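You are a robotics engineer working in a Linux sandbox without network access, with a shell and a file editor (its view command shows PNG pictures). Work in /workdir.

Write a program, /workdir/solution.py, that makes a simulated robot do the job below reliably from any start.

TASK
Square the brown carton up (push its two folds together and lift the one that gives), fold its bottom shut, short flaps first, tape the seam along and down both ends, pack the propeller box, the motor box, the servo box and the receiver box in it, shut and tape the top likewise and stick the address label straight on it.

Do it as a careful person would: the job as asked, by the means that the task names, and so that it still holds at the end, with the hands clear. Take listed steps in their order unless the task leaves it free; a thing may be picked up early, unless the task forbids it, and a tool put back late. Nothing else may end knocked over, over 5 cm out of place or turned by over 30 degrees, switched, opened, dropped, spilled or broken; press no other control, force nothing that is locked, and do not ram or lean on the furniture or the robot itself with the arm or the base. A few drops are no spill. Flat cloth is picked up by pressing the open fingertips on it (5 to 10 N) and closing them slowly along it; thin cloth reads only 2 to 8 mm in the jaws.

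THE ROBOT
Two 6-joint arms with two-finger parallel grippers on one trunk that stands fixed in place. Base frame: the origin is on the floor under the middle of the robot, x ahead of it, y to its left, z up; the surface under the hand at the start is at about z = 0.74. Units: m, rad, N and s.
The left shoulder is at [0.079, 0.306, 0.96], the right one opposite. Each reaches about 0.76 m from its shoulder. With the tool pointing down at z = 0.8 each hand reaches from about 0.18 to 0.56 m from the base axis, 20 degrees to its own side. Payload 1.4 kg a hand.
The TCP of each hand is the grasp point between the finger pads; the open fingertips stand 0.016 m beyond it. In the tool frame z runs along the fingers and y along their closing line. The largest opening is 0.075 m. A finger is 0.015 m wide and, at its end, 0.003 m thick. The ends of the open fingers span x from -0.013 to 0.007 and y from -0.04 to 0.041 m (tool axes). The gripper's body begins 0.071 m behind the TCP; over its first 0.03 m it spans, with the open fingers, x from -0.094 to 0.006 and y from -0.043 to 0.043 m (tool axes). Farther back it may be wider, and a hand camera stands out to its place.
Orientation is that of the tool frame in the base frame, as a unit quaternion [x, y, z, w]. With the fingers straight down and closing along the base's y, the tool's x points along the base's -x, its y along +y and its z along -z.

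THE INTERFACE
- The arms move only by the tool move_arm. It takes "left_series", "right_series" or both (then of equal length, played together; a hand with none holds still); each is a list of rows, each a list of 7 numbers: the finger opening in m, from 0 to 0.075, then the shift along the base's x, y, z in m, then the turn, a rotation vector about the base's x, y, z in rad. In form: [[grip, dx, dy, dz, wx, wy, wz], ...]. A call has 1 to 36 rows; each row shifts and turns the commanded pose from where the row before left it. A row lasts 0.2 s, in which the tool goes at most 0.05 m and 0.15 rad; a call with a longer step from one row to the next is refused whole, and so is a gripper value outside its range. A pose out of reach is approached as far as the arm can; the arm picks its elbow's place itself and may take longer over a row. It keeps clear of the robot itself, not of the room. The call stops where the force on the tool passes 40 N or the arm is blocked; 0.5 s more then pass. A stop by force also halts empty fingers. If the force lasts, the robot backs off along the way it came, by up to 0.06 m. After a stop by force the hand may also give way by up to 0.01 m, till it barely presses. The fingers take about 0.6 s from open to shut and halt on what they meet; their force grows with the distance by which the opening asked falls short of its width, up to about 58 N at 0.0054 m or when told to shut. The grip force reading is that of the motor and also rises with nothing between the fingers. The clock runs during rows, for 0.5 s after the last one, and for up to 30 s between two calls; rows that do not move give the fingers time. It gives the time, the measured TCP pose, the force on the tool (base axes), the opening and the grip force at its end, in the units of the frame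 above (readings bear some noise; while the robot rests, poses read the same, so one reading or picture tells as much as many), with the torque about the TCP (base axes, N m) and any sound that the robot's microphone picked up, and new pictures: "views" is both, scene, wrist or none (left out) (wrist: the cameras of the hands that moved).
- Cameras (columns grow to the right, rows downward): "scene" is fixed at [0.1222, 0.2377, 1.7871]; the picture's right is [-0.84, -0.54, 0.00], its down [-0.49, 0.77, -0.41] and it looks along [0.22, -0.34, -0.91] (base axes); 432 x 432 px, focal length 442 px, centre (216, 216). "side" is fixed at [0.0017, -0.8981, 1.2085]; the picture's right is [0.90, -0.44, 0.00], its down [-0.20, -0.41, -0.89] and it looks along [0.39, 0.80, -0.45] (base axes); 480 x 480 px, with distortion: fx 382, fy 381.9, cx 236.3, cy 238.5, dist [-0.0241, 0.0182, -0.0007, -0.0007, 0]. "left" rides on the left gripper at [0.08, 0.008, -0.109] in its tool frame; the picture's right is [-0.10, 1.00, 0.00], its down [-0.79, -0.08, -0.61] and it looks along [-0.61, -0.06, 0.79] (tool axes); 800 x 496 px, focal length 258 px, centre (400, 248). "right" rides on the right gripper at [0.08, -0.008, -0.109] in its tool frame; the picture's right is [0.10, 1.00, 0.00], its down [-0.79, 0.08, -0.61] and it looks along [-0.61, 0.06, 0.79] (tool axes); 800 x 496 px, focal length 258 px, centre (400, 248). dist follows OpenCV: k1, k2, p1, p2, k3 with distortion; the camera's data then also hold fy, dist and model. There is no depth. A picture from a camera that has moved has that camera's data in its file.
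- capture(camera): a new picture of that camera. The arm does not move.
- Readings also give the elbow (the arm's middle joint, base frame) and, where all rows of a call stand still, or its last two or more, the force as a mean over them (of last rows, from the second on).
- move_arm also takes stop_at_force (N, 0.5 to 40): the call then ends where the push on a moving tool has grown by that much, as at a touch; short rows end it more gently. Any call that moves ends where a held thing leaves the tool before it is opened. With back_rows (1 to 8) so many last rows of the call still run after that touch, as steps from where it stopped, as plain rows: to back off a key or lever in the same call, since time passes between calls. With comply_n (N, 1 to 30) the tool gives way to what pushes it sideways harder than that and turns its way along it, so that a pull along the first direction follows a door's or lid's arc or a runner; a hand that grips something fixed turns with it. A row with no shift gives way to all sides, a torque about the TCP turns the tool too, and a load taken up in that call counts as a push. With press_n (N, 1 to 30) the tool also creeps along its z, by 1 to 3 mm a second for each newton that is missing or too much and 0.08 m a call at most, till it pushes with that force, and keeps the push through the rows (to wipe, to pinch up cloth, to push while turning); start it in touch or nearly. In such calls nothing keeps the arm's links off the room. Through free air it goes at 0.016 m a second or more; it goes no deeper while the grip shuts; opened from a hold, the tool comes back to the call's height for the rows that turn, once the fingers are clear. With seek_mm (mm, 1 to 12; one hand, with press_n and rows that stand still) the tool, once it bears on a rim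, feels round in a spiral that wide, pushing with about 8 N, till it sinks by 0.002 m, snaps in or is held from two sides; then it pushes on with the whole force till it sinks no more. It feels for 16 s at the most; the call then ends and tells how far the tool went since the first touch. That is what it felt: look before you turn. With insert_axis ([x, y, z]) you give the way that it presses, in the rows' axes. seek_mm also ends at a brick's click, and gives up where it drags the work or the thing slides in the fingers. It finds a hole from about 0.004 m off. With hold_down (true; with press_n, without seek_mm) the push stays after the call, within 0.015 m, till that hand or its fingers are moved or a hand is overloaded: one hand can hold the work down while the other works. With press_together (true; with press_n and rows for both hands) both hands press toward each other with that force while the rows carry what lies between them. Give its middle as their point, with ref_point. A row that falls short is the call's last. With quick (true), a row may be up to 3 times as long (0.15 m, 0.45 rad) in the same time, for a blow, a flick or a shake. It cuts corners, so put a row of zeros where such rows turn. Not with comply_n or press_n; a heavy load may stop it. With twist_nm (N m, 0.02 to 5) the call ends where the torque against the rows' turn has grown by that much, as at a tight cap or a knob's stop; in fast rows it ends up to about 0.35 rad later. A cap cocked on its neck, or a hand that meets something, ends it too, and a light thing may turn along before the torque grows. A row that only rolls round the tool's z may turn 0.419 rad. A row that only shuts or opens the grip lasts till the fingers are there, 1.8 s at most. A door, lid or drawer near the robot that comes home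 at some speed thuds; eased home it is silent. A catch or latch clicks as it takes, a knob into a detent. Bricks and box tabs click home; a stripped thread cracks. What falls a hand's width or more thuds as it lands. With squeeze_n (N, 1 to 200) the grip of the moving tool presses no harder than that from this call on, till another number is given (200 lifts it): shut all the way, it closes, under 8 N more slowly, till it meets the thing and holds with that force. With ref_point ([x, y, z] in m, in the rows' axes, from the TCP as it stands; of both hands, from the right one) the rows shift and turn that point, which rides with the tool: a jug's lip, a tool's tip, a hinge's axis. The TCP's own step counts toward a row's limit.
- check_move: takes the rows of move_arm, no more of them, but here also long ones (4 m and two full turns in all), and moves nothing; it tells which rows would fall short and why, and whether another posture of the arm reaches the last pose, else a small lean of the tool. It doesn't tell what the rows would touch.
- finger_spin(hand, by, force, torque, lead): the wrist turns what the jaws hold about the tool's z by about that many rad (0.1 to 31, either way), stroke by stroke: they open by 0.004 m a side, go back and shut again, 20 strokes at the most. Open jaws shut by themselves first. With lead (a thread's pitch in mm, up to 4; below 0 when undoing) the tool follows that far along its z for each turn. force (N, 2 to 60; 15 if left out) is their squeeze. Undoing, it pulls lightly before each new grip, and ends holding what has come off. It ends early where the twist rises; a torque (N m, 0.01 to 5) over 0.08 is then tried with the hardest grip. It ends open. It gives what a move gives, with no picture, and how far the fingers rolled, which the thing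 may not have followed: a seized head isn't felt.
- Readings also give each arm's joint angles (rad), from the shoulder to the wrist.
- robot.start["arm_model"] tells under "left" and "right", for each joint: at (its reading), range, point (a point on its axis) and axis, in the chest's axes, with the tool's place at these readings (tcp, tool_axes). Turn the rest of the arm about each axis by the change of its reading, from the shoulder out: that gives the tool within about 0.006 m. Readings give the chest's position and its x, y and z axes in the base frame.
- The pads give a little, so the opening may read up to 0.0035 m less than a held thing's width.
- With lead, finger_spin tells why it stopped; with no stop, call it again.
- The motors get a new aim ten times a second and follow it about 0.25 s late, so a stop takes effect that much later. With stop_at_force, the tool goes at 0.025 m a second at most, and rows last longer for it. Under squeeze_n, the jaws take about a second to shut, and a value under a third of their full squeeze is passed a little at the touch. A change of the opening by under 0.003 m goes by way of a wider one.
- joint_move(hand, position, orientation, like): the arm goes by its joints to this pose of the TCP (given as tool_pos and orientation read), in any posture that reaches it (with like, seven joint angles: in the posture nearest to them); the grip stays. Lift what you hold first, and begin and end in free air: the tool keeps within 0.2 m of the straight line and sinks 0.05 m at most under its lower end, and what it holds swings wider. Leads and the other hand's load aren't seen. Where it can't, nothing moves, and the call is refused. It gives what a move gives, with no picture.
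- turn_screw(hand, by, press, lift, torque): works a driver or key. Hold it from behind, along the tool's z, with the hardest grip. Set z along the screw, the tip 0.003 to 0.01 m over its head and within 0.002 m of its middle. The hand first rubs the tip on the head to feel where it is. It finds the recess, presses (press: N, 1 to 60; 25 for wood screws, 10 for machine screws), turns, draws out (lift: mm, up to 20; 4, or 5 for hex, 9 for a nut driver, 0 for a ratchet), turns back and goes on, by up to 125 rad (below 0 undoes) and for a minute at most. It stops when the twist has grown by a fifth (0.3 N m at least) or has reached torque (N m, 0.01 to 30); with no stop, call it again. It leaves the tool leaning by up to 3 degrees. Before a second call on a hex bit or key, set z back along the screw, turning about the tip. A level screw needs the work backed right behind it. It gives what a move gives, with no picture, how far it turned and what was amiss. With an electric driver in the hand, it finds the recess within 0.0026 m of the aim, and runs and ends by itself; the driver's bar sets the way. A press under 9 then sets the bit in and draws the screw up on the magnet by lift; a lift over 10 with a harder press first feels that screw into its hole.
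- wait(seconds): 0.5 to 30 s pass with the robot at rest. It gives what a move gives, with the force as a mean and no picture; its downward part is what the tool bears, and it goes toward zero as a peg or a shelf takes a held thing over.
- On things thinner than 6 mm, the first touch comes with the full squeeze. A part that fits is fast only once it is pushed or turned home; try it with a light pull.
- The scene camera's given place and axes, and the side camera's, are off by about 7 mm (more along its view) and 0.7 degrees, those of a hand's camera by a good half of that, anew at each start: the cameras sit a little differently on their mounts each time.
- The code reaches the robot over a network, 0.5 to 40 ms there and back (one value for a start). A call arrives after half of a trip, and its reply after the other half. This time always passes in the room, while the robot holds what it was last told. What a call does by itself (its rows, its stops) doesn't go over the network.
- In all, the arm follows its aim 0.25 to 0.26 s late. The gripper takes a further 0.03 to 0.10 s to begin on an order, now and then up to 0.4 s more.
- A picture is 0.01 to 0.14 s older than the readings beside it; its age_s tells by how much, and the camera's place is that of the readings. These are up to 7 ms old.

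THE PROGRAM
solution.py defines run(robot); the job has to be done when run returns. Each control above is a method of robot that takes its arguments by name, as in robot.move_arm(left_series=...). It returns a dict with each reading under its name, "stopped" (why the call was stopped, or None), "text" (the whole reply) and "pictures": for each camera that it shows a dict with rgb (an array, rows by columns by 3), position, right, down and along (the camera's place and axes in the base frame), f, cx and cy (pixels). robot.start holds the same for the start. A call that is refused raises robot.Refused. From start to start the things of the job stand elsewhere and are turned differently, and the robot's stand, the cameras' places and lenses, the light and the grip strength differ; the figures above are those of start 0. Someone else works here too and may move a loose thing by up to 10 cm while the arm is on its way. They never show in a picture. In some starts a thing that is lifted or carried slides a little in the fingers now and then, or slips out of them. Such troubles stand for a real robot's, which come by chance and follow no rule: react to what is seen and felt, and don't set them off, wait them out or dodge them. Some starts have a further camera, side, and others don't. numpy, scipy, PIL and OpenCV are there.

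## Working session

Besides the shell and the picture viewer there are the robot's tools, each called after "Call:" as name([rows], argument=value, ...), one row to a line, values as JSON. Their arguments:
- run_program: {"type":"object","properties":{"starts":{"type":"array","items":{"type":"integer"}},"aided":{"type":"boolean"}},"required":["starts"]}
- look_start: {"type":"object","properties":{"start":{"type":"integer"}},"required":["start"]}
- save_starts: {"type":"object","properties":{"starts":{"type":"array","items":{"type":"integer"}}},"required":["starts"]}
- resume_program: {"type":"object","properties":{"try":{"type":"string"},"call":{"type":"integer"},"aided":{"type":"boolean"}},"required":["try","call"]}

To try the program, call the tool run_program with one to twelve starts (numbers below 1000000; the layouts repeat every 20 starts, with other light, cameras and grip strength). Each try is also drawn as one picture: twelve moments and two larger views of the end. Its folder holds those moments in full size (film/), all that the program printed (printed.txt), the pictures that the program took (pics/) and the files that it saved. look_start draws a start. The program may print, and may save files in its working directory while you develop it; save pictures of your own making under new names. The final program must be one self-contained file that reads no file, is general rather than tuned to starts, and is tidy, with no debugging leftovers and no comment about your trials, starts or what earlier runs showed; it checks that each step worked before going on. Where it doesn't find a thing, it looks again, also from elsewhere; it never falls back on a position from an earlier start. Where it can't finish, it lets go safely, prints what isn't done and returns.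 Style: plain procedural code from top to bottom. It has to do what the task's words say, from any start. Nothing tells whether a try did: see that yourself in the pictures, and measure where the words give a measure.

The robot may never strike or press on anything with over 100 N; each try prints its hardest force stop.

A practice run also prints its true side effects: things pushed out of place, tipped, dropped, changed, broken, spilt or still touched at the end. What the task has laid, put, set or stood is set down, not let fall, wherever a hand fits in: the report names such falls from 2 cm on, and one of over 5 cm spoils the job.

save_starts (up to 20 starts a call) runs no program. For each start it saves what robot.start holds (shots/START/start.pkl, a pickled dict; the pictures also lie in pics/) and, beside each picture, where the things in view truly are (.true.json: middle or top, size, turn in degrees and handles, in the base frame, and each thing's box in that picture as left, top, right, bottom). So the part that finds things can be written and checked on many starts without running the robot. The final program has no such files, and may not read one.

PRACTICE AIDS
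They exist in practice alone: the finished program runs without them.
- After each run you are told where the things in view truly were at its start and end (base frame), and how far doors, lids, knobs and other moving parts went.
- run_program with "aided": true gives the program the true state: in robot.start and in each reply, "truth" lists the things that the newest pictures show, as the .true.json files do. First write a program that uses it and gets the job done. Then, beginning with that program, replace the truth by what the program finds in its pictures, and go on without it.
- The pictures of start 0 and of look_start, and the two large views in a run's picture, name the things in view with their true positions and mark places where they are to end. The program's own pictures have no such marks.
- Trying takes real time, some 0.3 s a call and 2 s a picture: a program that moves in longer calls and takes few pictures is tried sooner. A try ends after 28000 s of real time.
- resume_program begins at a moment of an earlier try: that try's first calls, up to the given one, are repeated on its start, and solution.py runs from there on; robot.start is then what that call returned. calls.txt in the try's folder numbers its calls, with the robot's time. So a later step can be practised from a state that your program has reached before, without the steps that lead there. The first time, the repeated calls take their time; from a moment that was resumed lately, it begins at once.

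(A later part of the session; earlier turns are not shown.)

```bash
cd /workdir; ls; ls -la dev dev_old; wc -l dev/*.py
```

```text
dev
dev_old
pics
runs
shots
solution.py
start0
tmp
dev:
total 316
drwxr-xr-x 4 agent agent  4096 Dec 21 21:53 .
drwxr-xr-x 9 agent agent  4096 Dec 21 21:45 ..
-rwxr-xr-x 1 agent agent   127 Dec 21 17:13 L
-rwxr-xr-x 1 agent agent    74 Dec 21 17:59 V
drwxr-xr-x 2 agent agent  4096 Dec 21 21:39 __pycache__
-rw-r--r-- 1 agent agent  2558 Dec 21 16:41 body.py
-rw-r--r-- 1 agent agent  1497 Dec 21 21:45 cam.py
-rw-r--r-- 1 agent agent  8521 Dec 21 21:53 carry.py
-rw-r--r-- 1 agent agent  2199 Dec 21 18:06 clear.py
-rw-r--r-- 1 agent agent  3469 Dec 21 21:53 core.py
-rw-r--r-- 1 agent agent  2417 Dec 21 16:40 data.py
-rw-r--r-- 1 agent agent  1264 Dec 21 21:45 data2.py
-rw-r--r-- 1 agent agent  6932 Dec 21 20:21 devtools.py
-rw-r--r-- 1 agent agent  2754 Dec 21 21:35 dry.py
-rw-r--r-- 1 agent agent 10107 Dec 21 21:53 fit.py
-rw-r--r-- 1 agent agent  5295 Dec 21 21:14 flaps.py
-rw-r--r-- 1 agent agent  4586 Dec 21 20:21 handle.py
-rw-r--r-- 1 agent agent   649 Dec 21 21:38 label.py
-rw-r--r-- 1 agent agent  1463 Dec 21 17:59 mont.py
-rw-r--r-- 1 agent agent  5126 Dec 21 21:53 motion.py
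-rw-r--r-- 1 agent agent   469 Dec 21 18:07 off.py
drwxr-xr-x 2 agent agent  4096 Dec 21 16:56 old
-rw-r--r-- 1 agent agent  5649 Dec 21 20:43 pack.py
-rw-r--r-- 1 agent agent  5882 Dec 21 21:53 plan.py
-rw-r--r-- 1 agent agent   589 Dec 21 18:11 rd.py
-rw-r--r-- 1 agent agent  1404 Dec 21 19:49 rect.py
-rw-r--r-- 1 agent agent  9221 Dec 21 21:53 see.py
-rw-r--r-- 1 agent agent  9968 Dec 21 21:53 survey.py
-rw-r--r-- 1 agent agent   643 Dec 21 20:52 t_box.py
-rw-r--r-- 1 agent agent  2570 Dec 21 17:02 t_cal.py
-rw-r--r-- 1 agent agent  2246 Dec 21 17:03 t_cal3.py
-rw-r--r-- 1 agent agent   422 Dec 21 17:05 t_cal4.py
-rw-r--r-- 1 agent agent  1733 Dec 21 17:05 t_cal5.py
-rw-r--r-- 1 agent agent   656 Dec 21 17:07 t_cal6.py
-rw-r--r-- 1 agent agent  1626 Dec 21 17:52 t_clamp.py
-rw-r--r-- 1 agent agent  2024 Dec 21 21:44 t_col.py
-rw-r--r-- 1 agent agent   617 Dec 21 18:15 t_flap.py
-rw-r--r-- 1 agent agent   581 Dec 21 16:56 t_flat.py
-rw-r--r-- 1 agent agent  1711 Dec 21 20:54 t_fric.py
-rw-r--r-- 1 agent agent  1087 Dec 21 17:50 t_gun.py
-rw-r--r-- 1 agent agent   584 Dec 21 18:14 t_gun2.py
-rw-r--r-- 1 agent agent   846 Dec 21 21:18 t_gun3.py
-rw-r--r-- 1 agent agent   939 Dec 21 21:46 t_gunfit.py
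-rw-r--r-- 1 agent agent  2033 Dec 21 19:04 t_hold.py
-rw-r--r-- 1 agent agent   586 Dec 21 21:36 t_lab.py
-rw-r--r-- 1 agent agent   827 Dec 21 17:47 t_lay.py
-rw-r--r-- 1 agent agent   762 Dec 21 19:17 t_log.py
-rw-r--r-- 1 agent agent  1251 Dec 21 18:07 t_long.py
-rw-r--r-- 1 agent agent   591 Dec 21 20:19 t_pack.py
-rw-r--r-- 1 agent agent   809 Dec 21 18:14 t_piv.py
-rw-r--r-- 1 agent agent  1960 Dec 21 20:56 t_pose.py
-rw-r--r-- 1 agent agent  1736 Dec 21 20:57 t_pose2.py
-rw-r--r-- 1 agent agent  1167 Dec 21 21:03 t_pose3.py
-rw-r--r-- 1 agent agent   774 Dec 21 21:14 t_pose4.py
-rw-r--r-- 1 agent agent  1052 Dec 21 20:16 t_prop.py
-rw-r--r-- 1 agent agent  1018 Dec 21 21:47 t_see.py
-rw-r--r-- 1 agent agent  1308 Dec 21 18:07 t_short.py
-rw-r--r-- 1 agent agent  1243 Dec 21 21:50 t_tab.py
-rw-r--r-- 1 agent agent   831 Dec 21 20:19 t_top.py
-rw-r--r-- 1 agent agent  1974 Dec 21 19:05 t_tum.py
-rw-r--r-- 1 agent agent  1384 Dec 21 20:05 t_tum2.py
-rw-r--r-- 1 agent agent   548 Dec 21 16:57 t_vp.py
-rw-r--r-- 1 agent agent  5771 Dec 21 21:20 tape.py
-rw-r--r-- 1 agent agent  2199 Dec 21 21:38 tt.py

dev_old:
total 272
drwxr-xr-x 4 agent agent  4096 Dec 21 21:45 .
drwxr-xr-x 9 agent agent  4096 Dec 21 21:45 ..
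-rwxr-xr-x 1 agent agent   127 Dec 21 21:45 L
-rwxr-xr-x 1 agent agent    74 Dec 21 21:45 V
drwxr-xr-x 2 agent agent  4096 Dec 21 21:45 __pycache__
-rw-r--r-- 1 agent agent  2558 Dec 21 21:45 body.py
-rw-r--r-- 1 agent agent  1424 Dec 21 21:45 cam.py
-rw-r--r-- 1 agent agent  2199 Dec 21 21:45 clear.py
-rw-r--r-- 1 agent agent  3308 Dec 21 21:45 core.py
-rw-r--r-- 1 agent agent  2417 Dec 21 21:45 data.py
-rw-r--r-- 1 agent agent  6932 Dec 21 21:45 devtools.py
-rw-r--r-- 1 agent agent  2754 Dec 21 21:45 dry.py
-rw-r--r-- 1 agent agent  6024 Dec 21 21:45 fit.py
-rw-r--r-- 1 agent agent  5295 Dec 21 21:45 flaps.py
-rw-r--r-- 1 agent agent  4586 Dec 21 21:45 handle.py
-rw-r--r-- 1 agent agent   649 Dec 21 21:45 label.py
-rw-r--r-- 1 agent agent  1463 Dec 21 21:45 mont.py
-rw-r--r-- 1 agent agent  5021 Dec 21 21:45 motion.py
-rw-r--r-- 1 agent agent   469 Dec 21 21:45 off.py
drwxr-xr-x 2 agent agent  4096 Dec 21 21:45 old
-rw-r--r-- 1 agent agent  5649 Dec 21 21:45 pack.py
-rw-r--r-- 1 agent agent  6174 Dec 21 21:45 plan.py
-rw-r--r-- 1 agent agent   589 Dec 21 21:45 rd.py
-rw-r--r-- 1 agent agent  1404 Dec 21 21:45 rect.py
-rw-r--r-- 1 agent agent 10697 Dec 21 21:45 survey.py
-rw-r--r-- 1 agent agent   643 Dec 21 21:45 t_box.py
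-rw-r--r-- 1 agent agent  2570 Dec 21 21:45 t_cal.py
-rw-r--r-- 1 agent agent  2246 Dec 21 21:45 t_cal3.py
-rw-r--r-- 1 agent agent   422 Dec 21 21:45 t_cal4.py
-rw-r--r-- 1 agent agent  1733 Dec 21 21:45 t_cal5.py
-rw-r--r-- 1 agent agent   656 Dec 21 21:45 t_cal6.py
-rw-r--r-- 1 agent agent  1626 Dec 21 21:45 t_clamp.py
-rw-r--r-- 1 agent agent  2024 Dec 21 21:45 t_col.py
-rw-r--r-- 1 agent agent   617 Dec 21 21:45 t_flap.py
-rw-r--r-- 1 agent agent   581 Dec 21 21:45 t_flat.py
-rw-r--r-- 1 agent agent  1711 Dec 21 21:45 t_fric.py
-rw-r--r-- 1 agent agent  1087 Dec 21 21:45 t_gun.py
-rw-r--r-- 1 agent agent   584 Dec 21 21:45 t_gun2.py
-rw-r--r-- 1 agent agent   846 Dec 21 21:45 t_gun3.py
-rw-r--r-- 1 agent agent  2033 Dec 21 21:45 t_hold.py
-rw-r--r-- 1 agent agent   586 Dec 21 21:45 t_lab.py
-rw-r--r-- 1 agent agent   827 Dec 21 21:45 t_lay.py
-rw-r--r-- 1 agent agent   762 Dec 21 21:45 t_log.py
-rw-r--r-- 1 agent agent  1251 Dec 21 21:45 t_long.py
-rw-r--r-- 1 agent agent   591 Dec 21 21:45 t_pack.py
-rw-r--r-- 1 agent agent   809 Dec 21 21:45 t_piv.py
-rw-r--r-- 1 agent agent  1960 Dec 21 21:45 t_pose.py
-rw-r--r-- 1 agent agent  1736 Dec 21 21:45 t_pose2.py
-rw-r--r-- 1 agent agent  1167 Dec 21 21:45 t_pose3.py
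-rw-r--r-- 1 agent agent   774 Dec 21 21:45 t_pose4.py
-rw-r--r-- 1 agent agent  1052 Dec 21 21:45 t_prop.py
-rw-r--r-- 1 agent agent  1308 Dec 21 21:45 t_short.py
-rw-r--r-- 1 agent agent   831 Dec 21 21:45 t_top.py
-rw-r--r-- 1 agent agent  1974 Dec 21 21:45 t_tum.py
-rw-r--r-- 1 agent agent  1384 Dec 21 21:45 t_tum2.py
-rw-r--r-- 1 agent agent   548 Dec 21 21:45 t_vp.py
-rw-r--r-- 1 agent agent  5771 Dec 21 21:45 tape.py
-rw-r--r-- 1 agent agent  2199 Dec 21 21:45 tt.py
    52 dev/body.py
    32 dev/cam.py
   181 dev/carry.py
    39 dev/clear.py
   116 dev/core.py
    47 dev/data.py
    26 dev/data2.py
   104 dev/devtools.py
    44 dev/dry.py
   184 dev/fit.py
   115 dev/flaps.py
    97 dev/handle.py
    19 dev/label.py
    25 dev/mont.py
   144 dev/motion.py
     8 dev/off.py
   121 dev/pack.py
   122 dev/plan.py
    11 dev/rd.py
    25 dev/rect.py
   175 dev/see.py
   193 dev/survey.py
    11 dev/t_box.py
    41 dev/t_cal.py
    30 dev/t_cal3.py
    12 dev/t_cal4.py
    28 dev/t_cal5.py
     7 dev/t_cal6.py
    31 dev/t_clamp.py
    26 dev/t_col.py
    13 dev/t_flap.py
    11 dev/t_flat.py
    34 dev/t_fric.py
    22 dev/t_gun.py
    14 dev/t_gun2.py
    13 dev/t_gun3.py
    13 dev/t_gunfit.py
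    34 dev/t_hold.py
    13 dev/t_lab.py
    18 dev/t_lay.py
    14 dev/t_log.py
    22 dev/t_long.py
    13 dev/t_pack.py
    13 dev/t_piv.py
    24 dev/t_pose.py
    29 dev/t_pose2.py
    21 dev/t_pose3.py
    14 dev/t_pose4.py
    20 dev/t_prop.py
    19 dev/t_see.py
    23 dev/t_short.py
    24 dev/t_tab.py
    14 dev/t_top.py
    27 dev/t_tum.py
    21 dev/t_tum2.py
    11 dev/t_vp.py
   130 dev/tape.py
    39 dev/tt.py
  2729 total
```

```bash
cd /workdir/dev; cat core.py cam.py body.py
```

```text
import numpy as np
import cv2
from scipy.spatial.transform import Rotation
from scipy.spatial import ConvexHull

TABLE = 0.74
OPEN = 0.075
HANDS = ("left", "right")
X, Y, Z = np.eye(3)
S = {}
DBG = [lambda *a: 0]


def unit(v):
    v = np.asarray(v, float)
    return v / np.linalg.norm(v)


def turn(vec):
    return cv2.Rodrigues(np.asarray(vec, float))[0]


def rot(axis, degrees):
    return turn(unit(axis) * np.radians(degrees))


def rotvec(R):
    return Rotation.from_matrix(R).as_rotvec()


def pose(p, R=np.eye(3)):
    T = np.eye(4)
    T[:3, :3] = R
    T[:3, 3] = p
    return T


def inv(T):
    return pose(-T[:3, :3].T @ T[:3, 3], T[:3, :3].T)


def apply(T, points):
    return np.asarray(points, float) @ T[:3, :3].T + T[:3, 3]


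def shifted(T, d):
    return pose(T[:3, 3] + d, T[:3, :3])


def frame(x, y, yaw, z=TABLE):
    return pose([x, y, z], turn(yaw * Z))


def place_of(T):
    return np.array([T[0, 3], T[1, 3], np.arctan2(-T[0, 1], T[1, 1])])


def aim(z, x):
    """Tool axes with the fingers along z and the camera side toward x."""
    z = unit(z)
    y = unit(np.cross(z, x))
    return np.column_stack([np.cross(y, z), y, z])


def blend(A, B, s):
    return pose(A[:3, 3] + s * (B[:3, 3] - A[:3, 3]), turn(s * rotvec(B[:3, :3] @ A[:3, :3].T)) @ A[:3, :3])


def apart(A, B):
    return np.linalg.norm(B[:3, 3] - A[:3, 3]), np.linalg.norm(rotvec(B[:3, :3] @ A[:3, :3].T))


BASE = {"left": np.array([0.06, 0.3, 0.96]), "right": np.array([0.06, -0.3, 0.96])}
WRIST = np.array([-0.0445, 0.0, -0.1665])
UPPER, FORE, KINK, NECK = 0.264, 0.2523, 0.2403, 0.074
LIMITS = np.array([[-2.5, 2.5], [-1.536, 2.059], [0.035, 3.054], [-1.536, 1.536], [-1.536, 1.536], [-2.059, 2.059]])


def joints(hand, T):
    """Joint angles for a tool pose, and how far (rad) they stay from their ends; below 0 it is out of reach."""
    w = apply(T, WRIST) - BASE[hand]
    yaw = np.arctan2(w[1], w[0])
    R = turn(-yaw * Z) @ T[:3, :3]
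    side = np.arcsin(np.clip(R[1, 2], -1, 1))
    pitch = np.arctan2(R[0, 2], R[2, 2])
    if pitch < -0.5:
        pitch += 2 * np.pi
    local = (turn(pitch * Y) @ turn(-side * X)).T @ R
    roll = np.arctan2(local[1, 0], local[0, 0])
    r = np.hypot(w[0], w[1]) - 0.02 - NECK * np.sin(pitch)
    h = w[2] - NECK * np.cos(pitch)
    c = (r * r + h * h - UPPER ** 2 - FORE ** 2) / (2 * UPPER * FORE)
    bend = np.arccos(np.clip(c, -1, 1))
    shoulder = np.arctan2(r, h) - np.arctan2(FORE * np.sin(bend), UPPER + FORE * np.cos(bend))
    q = np.array([yaw, shoulder, bend + KINK, pitch - shoulder - bend - KINK, side, roll])
    room = min((q - LIMITS[:, 0]).min(), (LIMITS[:, 1] - q).min(), (0.97 - c) * 2)
    return q, room


def links(hand, q):
    """Shoulder, elbow, the two wrist points and the tool pose for these joint angles."""
    Rz = turn(q[0] * Z)
    shoulder = BASE[hand] + Rz @ (0.02 * X)
    elbow = shoulder + Rz @ turn(q[1] * Y) @ (UPPER * Z)
    first = elbow + Rz @ turn((q[1] + q[2] - KINK) * Y) @ (FORE * Z)
    R = Rz @ turn((q[1] + q[2] + q[3]) * Y)
    second = first + R @ (NECK * Z)
    R = R @ turn(-q[4] * X) @ turn(q[5] * Z)
    return shoulder, elbow, first, second, pose(second - R @ WRIST, R)


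def jacobian(hand, q):
    """How the TCP's place and turn change with each joint."""
    T = links(hand, q)[-1]
    near = [links(hand, q + 1e-5 * e)[-1] for e in np.eye(6)]
    return np.column_stack([np.r_[N[:3, 3] - T[:3, 3], rotvec(N[:3, :3] @ T[:3, :3].T)] / 1e-5 for N in near])
from core import *


def view_of(picture):
    """A picture with its camera's pose as a matrix."""
    R = np.column_stack([picture["right"], picture["down"], picture["along"]])
    u, _, vt = np.linalg.svd(R)
    return dict(rgb=picture["rgb"], smooth=cv2.GaussianBlur(picture["rgb"].astype(np.float32), (0, 0), 0.6), T=pose(picture["position"], u @ vt),
                f=picture["f"], fy=picture.get("fy", picture["f"]), c=np.array([picture["cx"], picture["cy"]]) - 0.5, dist=picture.get("dist"))


def project(view, points, T=None):
    T = view["T"] if T is None else T
    p = (np.asarray(points, float) - T[:3, 3]) @ T[:3, :3]
    n = p[..., :2] / np.maximum(p[..., 2:], 0.005)
    if view["dist"] is not None:
        r2 = np.minimum((n ** 2).sum(-1, keepdims=True), 2)
        n = n * (1 + view["dist"][0] * r2 + view["dist"][1] * r2 * r2)
    return n * [view["f"], view["fy"]] + view["c"]


def on_plane(view, pixels, height):
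    n = (np.asarray(pixels, float) - view["c"]) / [view["f"], view["fy"]]
    rays = np.concatenate([n, np.ones(n.shape[:-1] + (1,))], -1) @ view["T"][:3, :3].T
    return view["T"][:3, 3] + rays * ((height - view["T"][2, 3]) / np.minimum(rays[..., 2:], -1e-3))


def sample(image, pixels):
    p = np.asarray(pixels, np.float32)
    flat = p.reshape(-1, p.shape[-2], 2) if p.ndim > 2 else p[None]
    out = cv2.remap(image, flat[..., 0], flat[..., 1], cv2.INTER_LINEAR, borderMode=cv2.BORDER_REPLICATE)
    return out.reshape(p.shape[:-1] + image.shape[2:])
from cam import *


def cuboid(lo, hi):
    return np.array([[x, y, z] for x in (lo[0], hi[0]) for y in (lo[1], hi[1]) for z in (lo[2], hi[2])], float)


def barrel(a, b, radius, n=8):
    R = aim(np.subtract(b, a), [0.31, 0.52, 0.79])
    ring = radius * np.array([np.cos(t) * R[:, 0] + np.sin(t) * R[:, 1] for t in np.arange(n) * 2 * np.pi / n])
    return np.vstack([ring + a, ring + b])


def hand_parts(hand, opening):
    """Convex pieces of a hand, as corner points in the tool frame."""
    parts = []
    for s in (-1, 1):
        g = opening / 2
        parts.append(np.array([[x, s * (g + y), z] for x, y, z in (
            (0.006, 0, 0.016), (-0.011, 0, 0.016), (0.006, 0.003, 0.016), (-0.011, 0.003, 0.016), (0.006, 0.008, -0.008),
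            (0.006, 0, -0.06), (0.006, 0.022, -0.06), (-0.05, 0, -0.045), (-0.05, 0.022, -0.06), (-0.05, 0, -0.06))]))
        parts.append(cuboid((-0.094, s * (g - 0.015), -0.067), (0.006, s * (g + 0.022), -0.056)))
    parts.append(cuboid((-0.078, -0.043, -0.093), (-0.011, 0.043, -0.064)))
    parts.append(barrel((-0.0445, 0, -0.09), (-0.0445, 0, -0.2), 0.031))
    y = 0.008 if hand == "left" else -0.008
    parts.append(barrel((0.083, y, -0.112), (0.1, y, -0.134), 0.018))
    parts.append(barrel((0.09, y, -0.125), (-0.02, 0, -0.14), 0.006, 4))
    return parts


def arm_parts(hand, T, opening):
    """Convex pieces of a whole arm in the base frame, for this tool pose."""
    q = joints(hand, T)[0]
    shoulder, elbow, first, second, _ = links(hand, q)
    across = turn(q[0] * Z) @ Y
    out = -np.cross(across, unit(second - first))
    bent = elbow + 0.06 * np.cross(unit(first - elbow), across)
    return [apply(T, p) for p in hand_parts(hand, opening)] + [
        barrel(second + 0.03 * out, second + 0.078 * out, 0.033), barrel(first, second + 0.04 * out - 0.03 * unit(second - first), 0.03),
        barrel(first - 0.035 * across, first + 0.035 * across, 0.035), barrel(first, bent, 0.038),
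        barrel(elbow, bent, 0.05), barrel(shoulder, elbow, 0.042)]


def paint(view, parts, grow=0, T=None):
    """The picture's mask of these convex pieces."""
    T = view["T"] if T is None else T
    mask = np.zeros(view["rgb"].shape[:2], np.uint8)
    for part in parts:
        part = part[(part - T[:3, 3]) @ T[:3, 2] > 0.015]
        if len(part) > 2:
            cv2.fillConvexPoly(mask, cv2.convexHull(np.clip(project(view, part, T), -4000, 4000).round().astype(np.int32)), 1)
    return cv2.dilate(mask, cv2.getStructuringElement(cv2.MORPH_ELLIPSE, (2 * grow + 1,) * 2)) if grow else mask
```

```bash
cd /workdir/dev; cat motion.py fit.py
```

```text
from cam import *

NO_LOAD = np.zeros((0, 4))
TIP = np.array([-0.0025, 0, 0.016])


class Trouble(Exception):
    """A step did not work."""


def as_read(hand, reading=None):
    r = reading or S["reading"]
    return pose(r[hand + "_tool_pos"], Rotation.from_quat(r[hand + "_orientation"]).as_matrix())


def truly(hand, T, error):
    """Where the tool is when it reads T. error holds six joint offsets and a shift."""
    return shifted(links(hand, joints(hand, T)[0] + error[:6])[-1], error[6:])


def to_read(hand, T):
    error = S["error"][hand]
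    return links(hand, joints(hand, shifted(T, -error[6:]))[0] - error[:6])[-1]


def measured(hand):
    return truly(hand, as_read(hand), S["error"][hand])


def force(hand):
    return np.array(S["reading"][hand + "_force"])


def gap(hand):
    return S["reading"][hand + "_finger_gap"]


def aimed(hand):
    return truly(hand, S["sent"][hand], S["error"][hand])


def begin(robot):
    S.update(robot=robot, reading=robot.start, error={h: np.zeros(9) for h in HANDS}, grey={}, world={}, things={}, held={}, heard="")
    S["load"] = {h: NO_LOAD for h in HANDS}
    S["sent"] = {h: as_read(h) for h in HANDS}
    S["grip"] = {h: min(OPEN, gap(h)) for h in HANDS}
    S["mount"] = {h: inv(as_read(h)) @ view_of(robot.start["pictures"][h])["T"] for h in HANDS}
    S["mount"].update({c: view_of(p)["T"] for c, p in robot.start["pictures"].items() if c not in HANDS})


def line(A, B, speed=0.2, spin=0.62):
    """The poses, one a row, that lead from A to B."""
    d, a = apart(A, B)
    n = max(1, int(np.ceil(max(d / (0.2 * speed), a / (0.2 * spin)) - 1e-6)))
    return [blend(A, B, (i + 1) / n) for i in range(n)]


def route(hand, stops, speed=0.2, spin=0.62):
    rows, last = [], aimed(hand)
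    for T in stops:
        rows += line(last, T, speed, spin)
        last = T
    return rows


def play(paths, grips=None, **options):
    """Play one pose a row for each hand in paths."""
    n = max(len(p) for p in paths.values())
    paths = {h: list(p) + [p[-1]] * (n - len(p)) for h, p in paths.items()}
    grips = {h: np.broadcast_to((grips or {}).get(h, S["grip"][h]), n) for h in paths}
    for h, path in paths.items():
        if min(joints(h, T)[1] for T in path) < -0.08:
            raise Trouble(f"the {h} hand cannot reach that far")
    for i in range(0, n, 36):
        series = {}
        for h, path in paths.items():
            rows, last = [], S["sent"][h]
            for T, g in zip(path[i:i + 36], grips[h][i:]):
                T = to_read(h, T)
                d, a = apart(last, T)
                T = blend(last, T, min(1, 0.0499 / (d + 1e-9), 0.1499 / (a + 1e-9)))
                rows.append([float(v) for v in (g, *(T[:3, 3] - last[:3, 3]), *rotvec(T[:3, :3] @ last[:3, :3].T))])
                last = T
            series[h + "_series"] = rows
            S["sent"][h], S["grip"][h] = last, rows[-1][0]
        S["reading"] = r = S["robot"].move_arm(**series, **options)
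        S["heard"] += str(r.get("heard"))
        if r["stopped"] or "short by" in r["text"]:
            for h in paths:
                S["sent"][h] = as_read(h)
            raise Trouble(r["stopped"] or "an arm fell short")


def go(hand, *stops, grip=None, speed=0.2, spin=0.62, **options):
    play({hand: route(hand, stops, speed, spin)}, None if grip is None else {hand: grip}, **options)


def go_both(left, right, grips=None, speed=0.2, spin=0.62, **options):
    """Take both hands through their lists of poses, in step."""
    paths, last = {h: [] for h in HANDS}, {h: aimed(h) for h in HANDS}
    for pair in zip(left, right):
        n = max(len(line(last[h], T, speed, spin)) for h, T in zip(HANDS, pair))
        for h, T in zip(HANDS, pair):
            paths[h] += [blend(last[h], T, (i + 1) / n) for i in range(n)]
            last[h] = T
    play(paths, grips, **options)


def pause(seconds):
    S["reading"] = S["robot"].wait(seconds=seconds)


def settle(goals, within=0.002, tries=3):
    """Correct what the soft joints leave short of these poses. Gives each hand's lead, the shift that its aim needs."""
    for k in range(tries):
        paths = {}
        for h, T in goals.items():
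            now, A = measured(h), aimed(h)
            d, a = apart(now, T)
            if a > 0.035 and k == 0:
                paths[h] = line(A, pose(A[:3, 3] + T[:3, 3] - now[:3, 3], T[:3, :3] @ now[:3, :3].T @ A[:3, :3]))
            elif d > within:
                paths[h] = line(A, shifted(A, 0.85 * (T[:3, 3] - now[:3, 3])))
        if paths:
            play(paths)
    return {h: aimed(h)[:3, 3] - T[:3, 3] for h, T in goals.items()}


def tip(point, R):
    """The tool pose that has the fingertips' middle at this point."""
    return pose(point - R @ TIP, R)


def fingertip(T):
    return apply(T, TIP)


STIFF = np.array([250, 250, 200, 12, 14, 9])


def bearing(hand, T, push, point=TIP):
    """The aim that makes the soft arm stand at T while that point of the tool pushes with this force."""
    q = joints(hand, T)[0]
    return links(hand, q + jacobian(hand, q).T @ np.r_[push, np.cross(T[:3, :3] @ point, push)] / STIFF)[-1]
from body import *

LONG, WIDE, HIGH, BOARD, FLAP = 0.24, 0.17, 0.101, 0.0035, 0.085
CELL = 0.005
# Each colour's hue and its leeway in degrees, its least saturation, and the mix of red, green and blue that sets it off.
COLOURS = {"red": (6, 22, 0.35, (1, -1, 0)), "yellow": (80, 12, 0.6, (0, 1, -1)), "green": (140, 22, 0.2, (-1.5, 1.5, 0)),
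           "blue": (238, 20, 0.2, (-1.5, 0, 1.5)), "orange": (58, 14, 0.52, (1, 0, -1))}


def ramp(x, a, b):
    return np.clip((x - a) / (b - a), 0, 1).astype(np.float32)


def table_grey(view):
    """The table's colour in this picture."""
    spots = np.array([[x, y, TABLE] for x in np.arange(0.22, 0.62, 0.01) for y in np.arange(-0.5, 0.2, 0.01)])
    px = project(view, spots[(spots - view["T"][:3, 3]) @ view["T"][:3, 2] > 0.03])
    c = sample(view["smooth"], px[((px > 0) & (px < np.array(view["rgb"].shape[1::-1]) - 1)).all(1)]) + 1
    c = c[(c[:, 1] > 0.8 * np.median(c[:, 1])) & (np.abs(np.log(c[:, 0] * c[:, 2] / c[:, 1] ** 2)) < 0.2) & (np.log(c[:, 0] / c[:, 2]) > -0.1)]
    warm = np.log(c[:, 0] / c[:, 2])
    return np.median(c[warm < np.percentile(warm, 10) + 0.15], 0)


def tint(view, colour):
    """Two layers: how far each pixel differs from the table toward this colour, and how like the colour it is."""
    if colour not in view:
        lin = (view["smooth"] / view["grey"]).astype(np.float32)
        u, w = np.moveaxis(-np.diff(np.log(lin + 0.03)), -1, 0)
        strength, light = np.hypot(u, w), lin[..., 1]
        if colour == "brown":
            level = lin[..., 0] - lin[..., 2]
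            like = ramp(u, 0.08, 0.16) * ramp(w, 0.08, 0.18) * ramp(w - u, -0.25, -0.1) * ramp(w - 2 * u, 0.45, 0.25) * ramp(level, 0.1, 0.2)
        elif colour == "white":
            level, like = light - 0.6, ramp(light, 1.05, 1.3) * ramp(strength, 0.2, 0.12)
        elif colour == "table":
            level, like = light, ramp(light, 0.55, 0.7) * ramp(light, 1.4, 1.25) * ramp(strength, 0.11, 0.07)
        else:
            hue, leeway, least, mix = COLOURS[colour]
            level = lin @ np.float32(mix)
            like = ramp(np.abs((np.degrees(np.arctan2(w, u)) - hue + 180) % 360 - 180), 1.5 * leeway, leeway) * ramp(strength, 0.8 * least, 1.2 * least)
        view[colour] = np.dstack([level, like])
    return view[colour]


def rim_samples(view, T, faces, hidden, step=7):
    """Points on the outline of these quadrilaterals as seen from T: face, corner, and part of the way to the next."""
    scale = 3
    px = project(view, faces, T)
    front = (((faces - T[:3, 3]) @ T[:3, 2]) > 0.01).all(1)
    h, w = hidden.shape
    cover = np.zeros((h * scale, w * scale), np.uint8)
    for face, quad, whole in zip(faces, px, front):
        if not whole:
            fine = np.linspace(face, np.roll(face, -1, 0), 30).reshape(-1, 3)
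            quad = project(view, fine[(fine - T[:3, 3]) @ T[:3, 2] > 0.01], T)
        if len(quad) > 2:
            cv2.fillConvexPoly(cover, cv2.convexHull(((quad + 0.5) * scale).astype(np.int32)), 1)
    picks = []
    for i, face in enumerate(faces):
        for k in range(4):
            n = int(np.clip(np.linalg.norm(px[i, k] - px[i, (k + 1) % 4]) / step, 2, 60))
            picks += [(i, k, t) for t in (np.arange(n) + 0.5) / n]
    picks = np.array(picks)
    i, k = picks[:, 0].astype(int), picks[:, 1].astype(int)
    P = rim_points(faces, picks)
    p = project(view, P, T)
    along = project(view, P + 1e-3 * (faces[i, (k + 1) % 4] - faces[i, k]), T) - p
    normal = along[:, ::-1] * [1, -1] / (np.linalg.norm(along, axis=1, keepdims=True) + 1e-12)
    inward = project(view, P + 1e-2 * (faces[i].mean(1) - P), T) - p
    normal *= np.where((normal * inward).sum(1) > 0, -1, 1)[:, None]
    ok = ((P - T[:3, 3]) @ T[:3, 2] > 0.02) & ((p > 3) & (p < [w - 4, h - 4])).all(1)
    ok &= sample(cover, (p + 1.5 * normal + 0.5) * scale) == 0
    ok &= sample(cover, (p - 2 * normal + 0.5) * scale) == 1
    ok &= sample(hidden, p) == 0
    return picks[ok], p[ok], normal[ok]


def rim_points(faces, picks):
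    i, k, t = picks[:, 0].astype(int), picks[:, 1].astype(int), picks[:, 2:]
    return faces[i, k] * (1 - t) + faces[i, (k + 1) % 4] * t


def find_rim(image, hidden, p, normal, reach):
    """Where, along each normal, the thing ends. image holds a colour contrast and how like the thing each pixel is."""
    d = np.arange(-reach - 3, reach + 3.01, 0.5)
    px = p[:, None] + d[:, None] * normal[:, None]
    level, like = np.moveaxis(sample(image, px), -1, 0)
    blind = (sample(hidden, px) > 0) | ((px < 1) | (px > np.array(hidden.shape[::-1]) - 2)).any(-1)
    n = len(d) - 12
    inside = sum(level[:, j:j + n] for j in (1, 2, 3, 4)) / 4
    outside = sum(level[:, j:j + n] for j in (8, 9, 10, 11)) / 4
    score = (inside - outside) / (np.abs(inside) + 0.1) * like[:, 2:2 + n] * ~(blind[:, :n] | blind[:, 12:])
    best = (score * np.exp(-0.5 * (d[6:-6] / reach) ** 2)).argmax(1)
    rows = np.arange(len(p))[:, None]
    near = best[:, None] + np.arange(2, 11)
    slope = np.maximum(level[rows, near - 1] - level[rows, near + 1], 0) ** 2 + 1e-9
    return (slope * d[near]).sum(1) / slope.sum(1), ramp(score[rows[:, 0], best], 0.2, 0.45)


def fit_outline(scene, x, spread, views, reaches, colour):
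    """Fit x so that the faces of scene(x) = (faces, camera poses) have the outline that the views show.

    Returns x, its covariance, and for each view the rim points expected and those found where expected."""
    start, x, spread = np.array(x, float), np.array(x, float), np.array(spread, float)
    for reach in reaches:
        faces, cameras = scene(x)
        found = []
        for view, T in zip(views, cameras):
            picks, p, normal = rim_samples(view, T, faces, view["hidden"])
            shift, weight = find_rim(tint(view, colour), view["hidden"], p, normal, reach) if len(p) else (np.zeros(0),) * 2
            found.append((picks, p + shift[:, None] * normal, normal, weight))

        def misses(x):
            faces, cameras = scene(x)
            return [((project(v, rim_points(faces, f[0]), T) - f[1]) * f[2]).sum(1) for v, T, f in zip(views, cameras, found)]

        weight = np.concatenate([f[3] for f in found])
        now = np.concatenate(misses(x))
        J = np.column_stack([(np.concatenate(misses(x + 1e-3 * e)) - now) / 1e-3 for e in np.diag(spread)])
        step = np.zeros(len(x))
        for scale in (reach / 2, reach / 3, reach / 4, reach / 4):
            w = weight / (1 + ((now + J @ step) / scale) ** 2) ** 2 / max(1, reach / 4) ** 2
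            H = J.T @ (w[:, None] * J) + np.eye(len(x))
            step = -np.linalg.solve(H, J.T @ (w * now) + (x - start) / spread)
        x = x + step * spread
    tally = np.array([(len(m), ((np.abs(m) < 1.5) & (f[3] > 0.3)).sum()) for m, f in zip(misses(x), found)])
    return x, np.linalg.inv(H) * np.outer(spread, spread), tally


def table_map(view, colour, cells):
    """How like this colour the picture is at these places, from -1 to 1, and 0 where it does not show them."""
    px = project(view, cells)
    known = ((cells - view["T"][:3, 3]) @ view["T"][:3, 2] > 0.03) & ((px > 1) & (px < np.array(view["rgb"].shape[1::-1]) - 2)).all(-1)
    return (2 * sample(tint(view, colour)[..., 1], px) - 1) * (known & (sample(view["hidden"], px) == 0))


def level_grid(middle, span, height):
    x, y = np.meshgrid(*[c + np.arange(-span, span, CELL) for c in middle[:2]], indexing="ij")
    return np.dstack([x, y, np.full(x.shape, height)])


def match(views, colour, faces, near, span, yaws):
    """The place (x, y, yaw), within span of near, where the outline of these faces best covers the colour, and how well."""
    size = np.linalg.norm(faces[..., :2], axis=-1).max()
    half, band = int(size / CELL) + 14, min(0.025, 0.4 * size) / CELL
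    cells = level_grid(near, span + half * CELL, TABLE + faces[..., 2].max())
    votes = [table_map(view, colour, cells) for view in views]
    allowed = (np.linalg.norm(cells[..., :2] - near[:2], axis=-1) < span) & (np.abs(cells[..., :2] - (0.42, -0.1)) < (0.36, 0.68)).all(-1)
    best = (-np.inf,)
    for yaw in yaws:
        points, score, shown = apply(frame(*near[:2], yaw), faces), 0, 0
        for view, vote in zip(views, votes):
            eye, cover = view["T"][:3, 3], np.zeros((2 * half + 1,) * 2, np.uint8)
            shadow = eye + (points - eye) * (cells[0, 0, 2] - eye[2]) / (points[..., 2:] - eye[2])
            for quad in (shadow[..., 1::-1] - near[1::-1]) / CELL + half:
                cv2.fillConvexPoly(cover, cv2.convexHull((16 * quad).astype(np.int32)), 1, shift=4)
            inside, outside = (cv2.distanceTransform(m, cv2.DIST_L2, 3) for m in (cover, 1 - cover))
            kernel, ring = np.where(inside > band, 0.3, cover), (outside > 0) & (outside <= band)
            kernel = (kernel / kernel.sum() - ring / ring.sum()).astype(np.float32) / 2
            score = score + cv2.filter2D(vote, -1, kernel, borderType=cv2.BORDER_CONSTANT)
            shown = shown + cv2.filter2D(np.abs(vote), -1, np.abs(kernel), borderType=cv2.BORDER_CONSTANT)
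        score = np.where(allowed, score / np.maximum(shown, 1) ** 0.5, -1)
        k = np.unravel_index(score.argmax(), score.shape)
        if score[k] > best[0]:
            best = (score[k], np.array([*cells[k][:2], yaw]))
    return best[::-1]


def fit_shape(views, colour, shape, x, spread):
    """Fit x so that the faces shape(x) have the outline that the views show, each camera being a little off.

    Returns x, the share of the outline in view that is found there, and how far x may be off."""
    n = len(x)
    slack = [[0.002] * 3 + [0.005] * 3 if view["camera"] in HANDS else [0.001] * 3 + [0.0005] * 3 for view in views]

    def scene(y):
        return shape(y[:n]), [view["T"] @ nudge(d) for view, d in zip(views, y[n:].reshape(-1, 6))]

    y, C, tally = fit_outline(scene, np.r_[x, np.zeros(6 * len(views))], np.r_[spread, np.ravel(slack)], views, (12, 8, 6, 4, 3, 2, 2), colour)
    return y[:n], tally[:, 1].sum() / (tally[:, 0].sum() + 2), np.sqrt(np.diag(C))[:n]


def nudge(x):
    return pose(x[:3], turn(x[3:6]))
```

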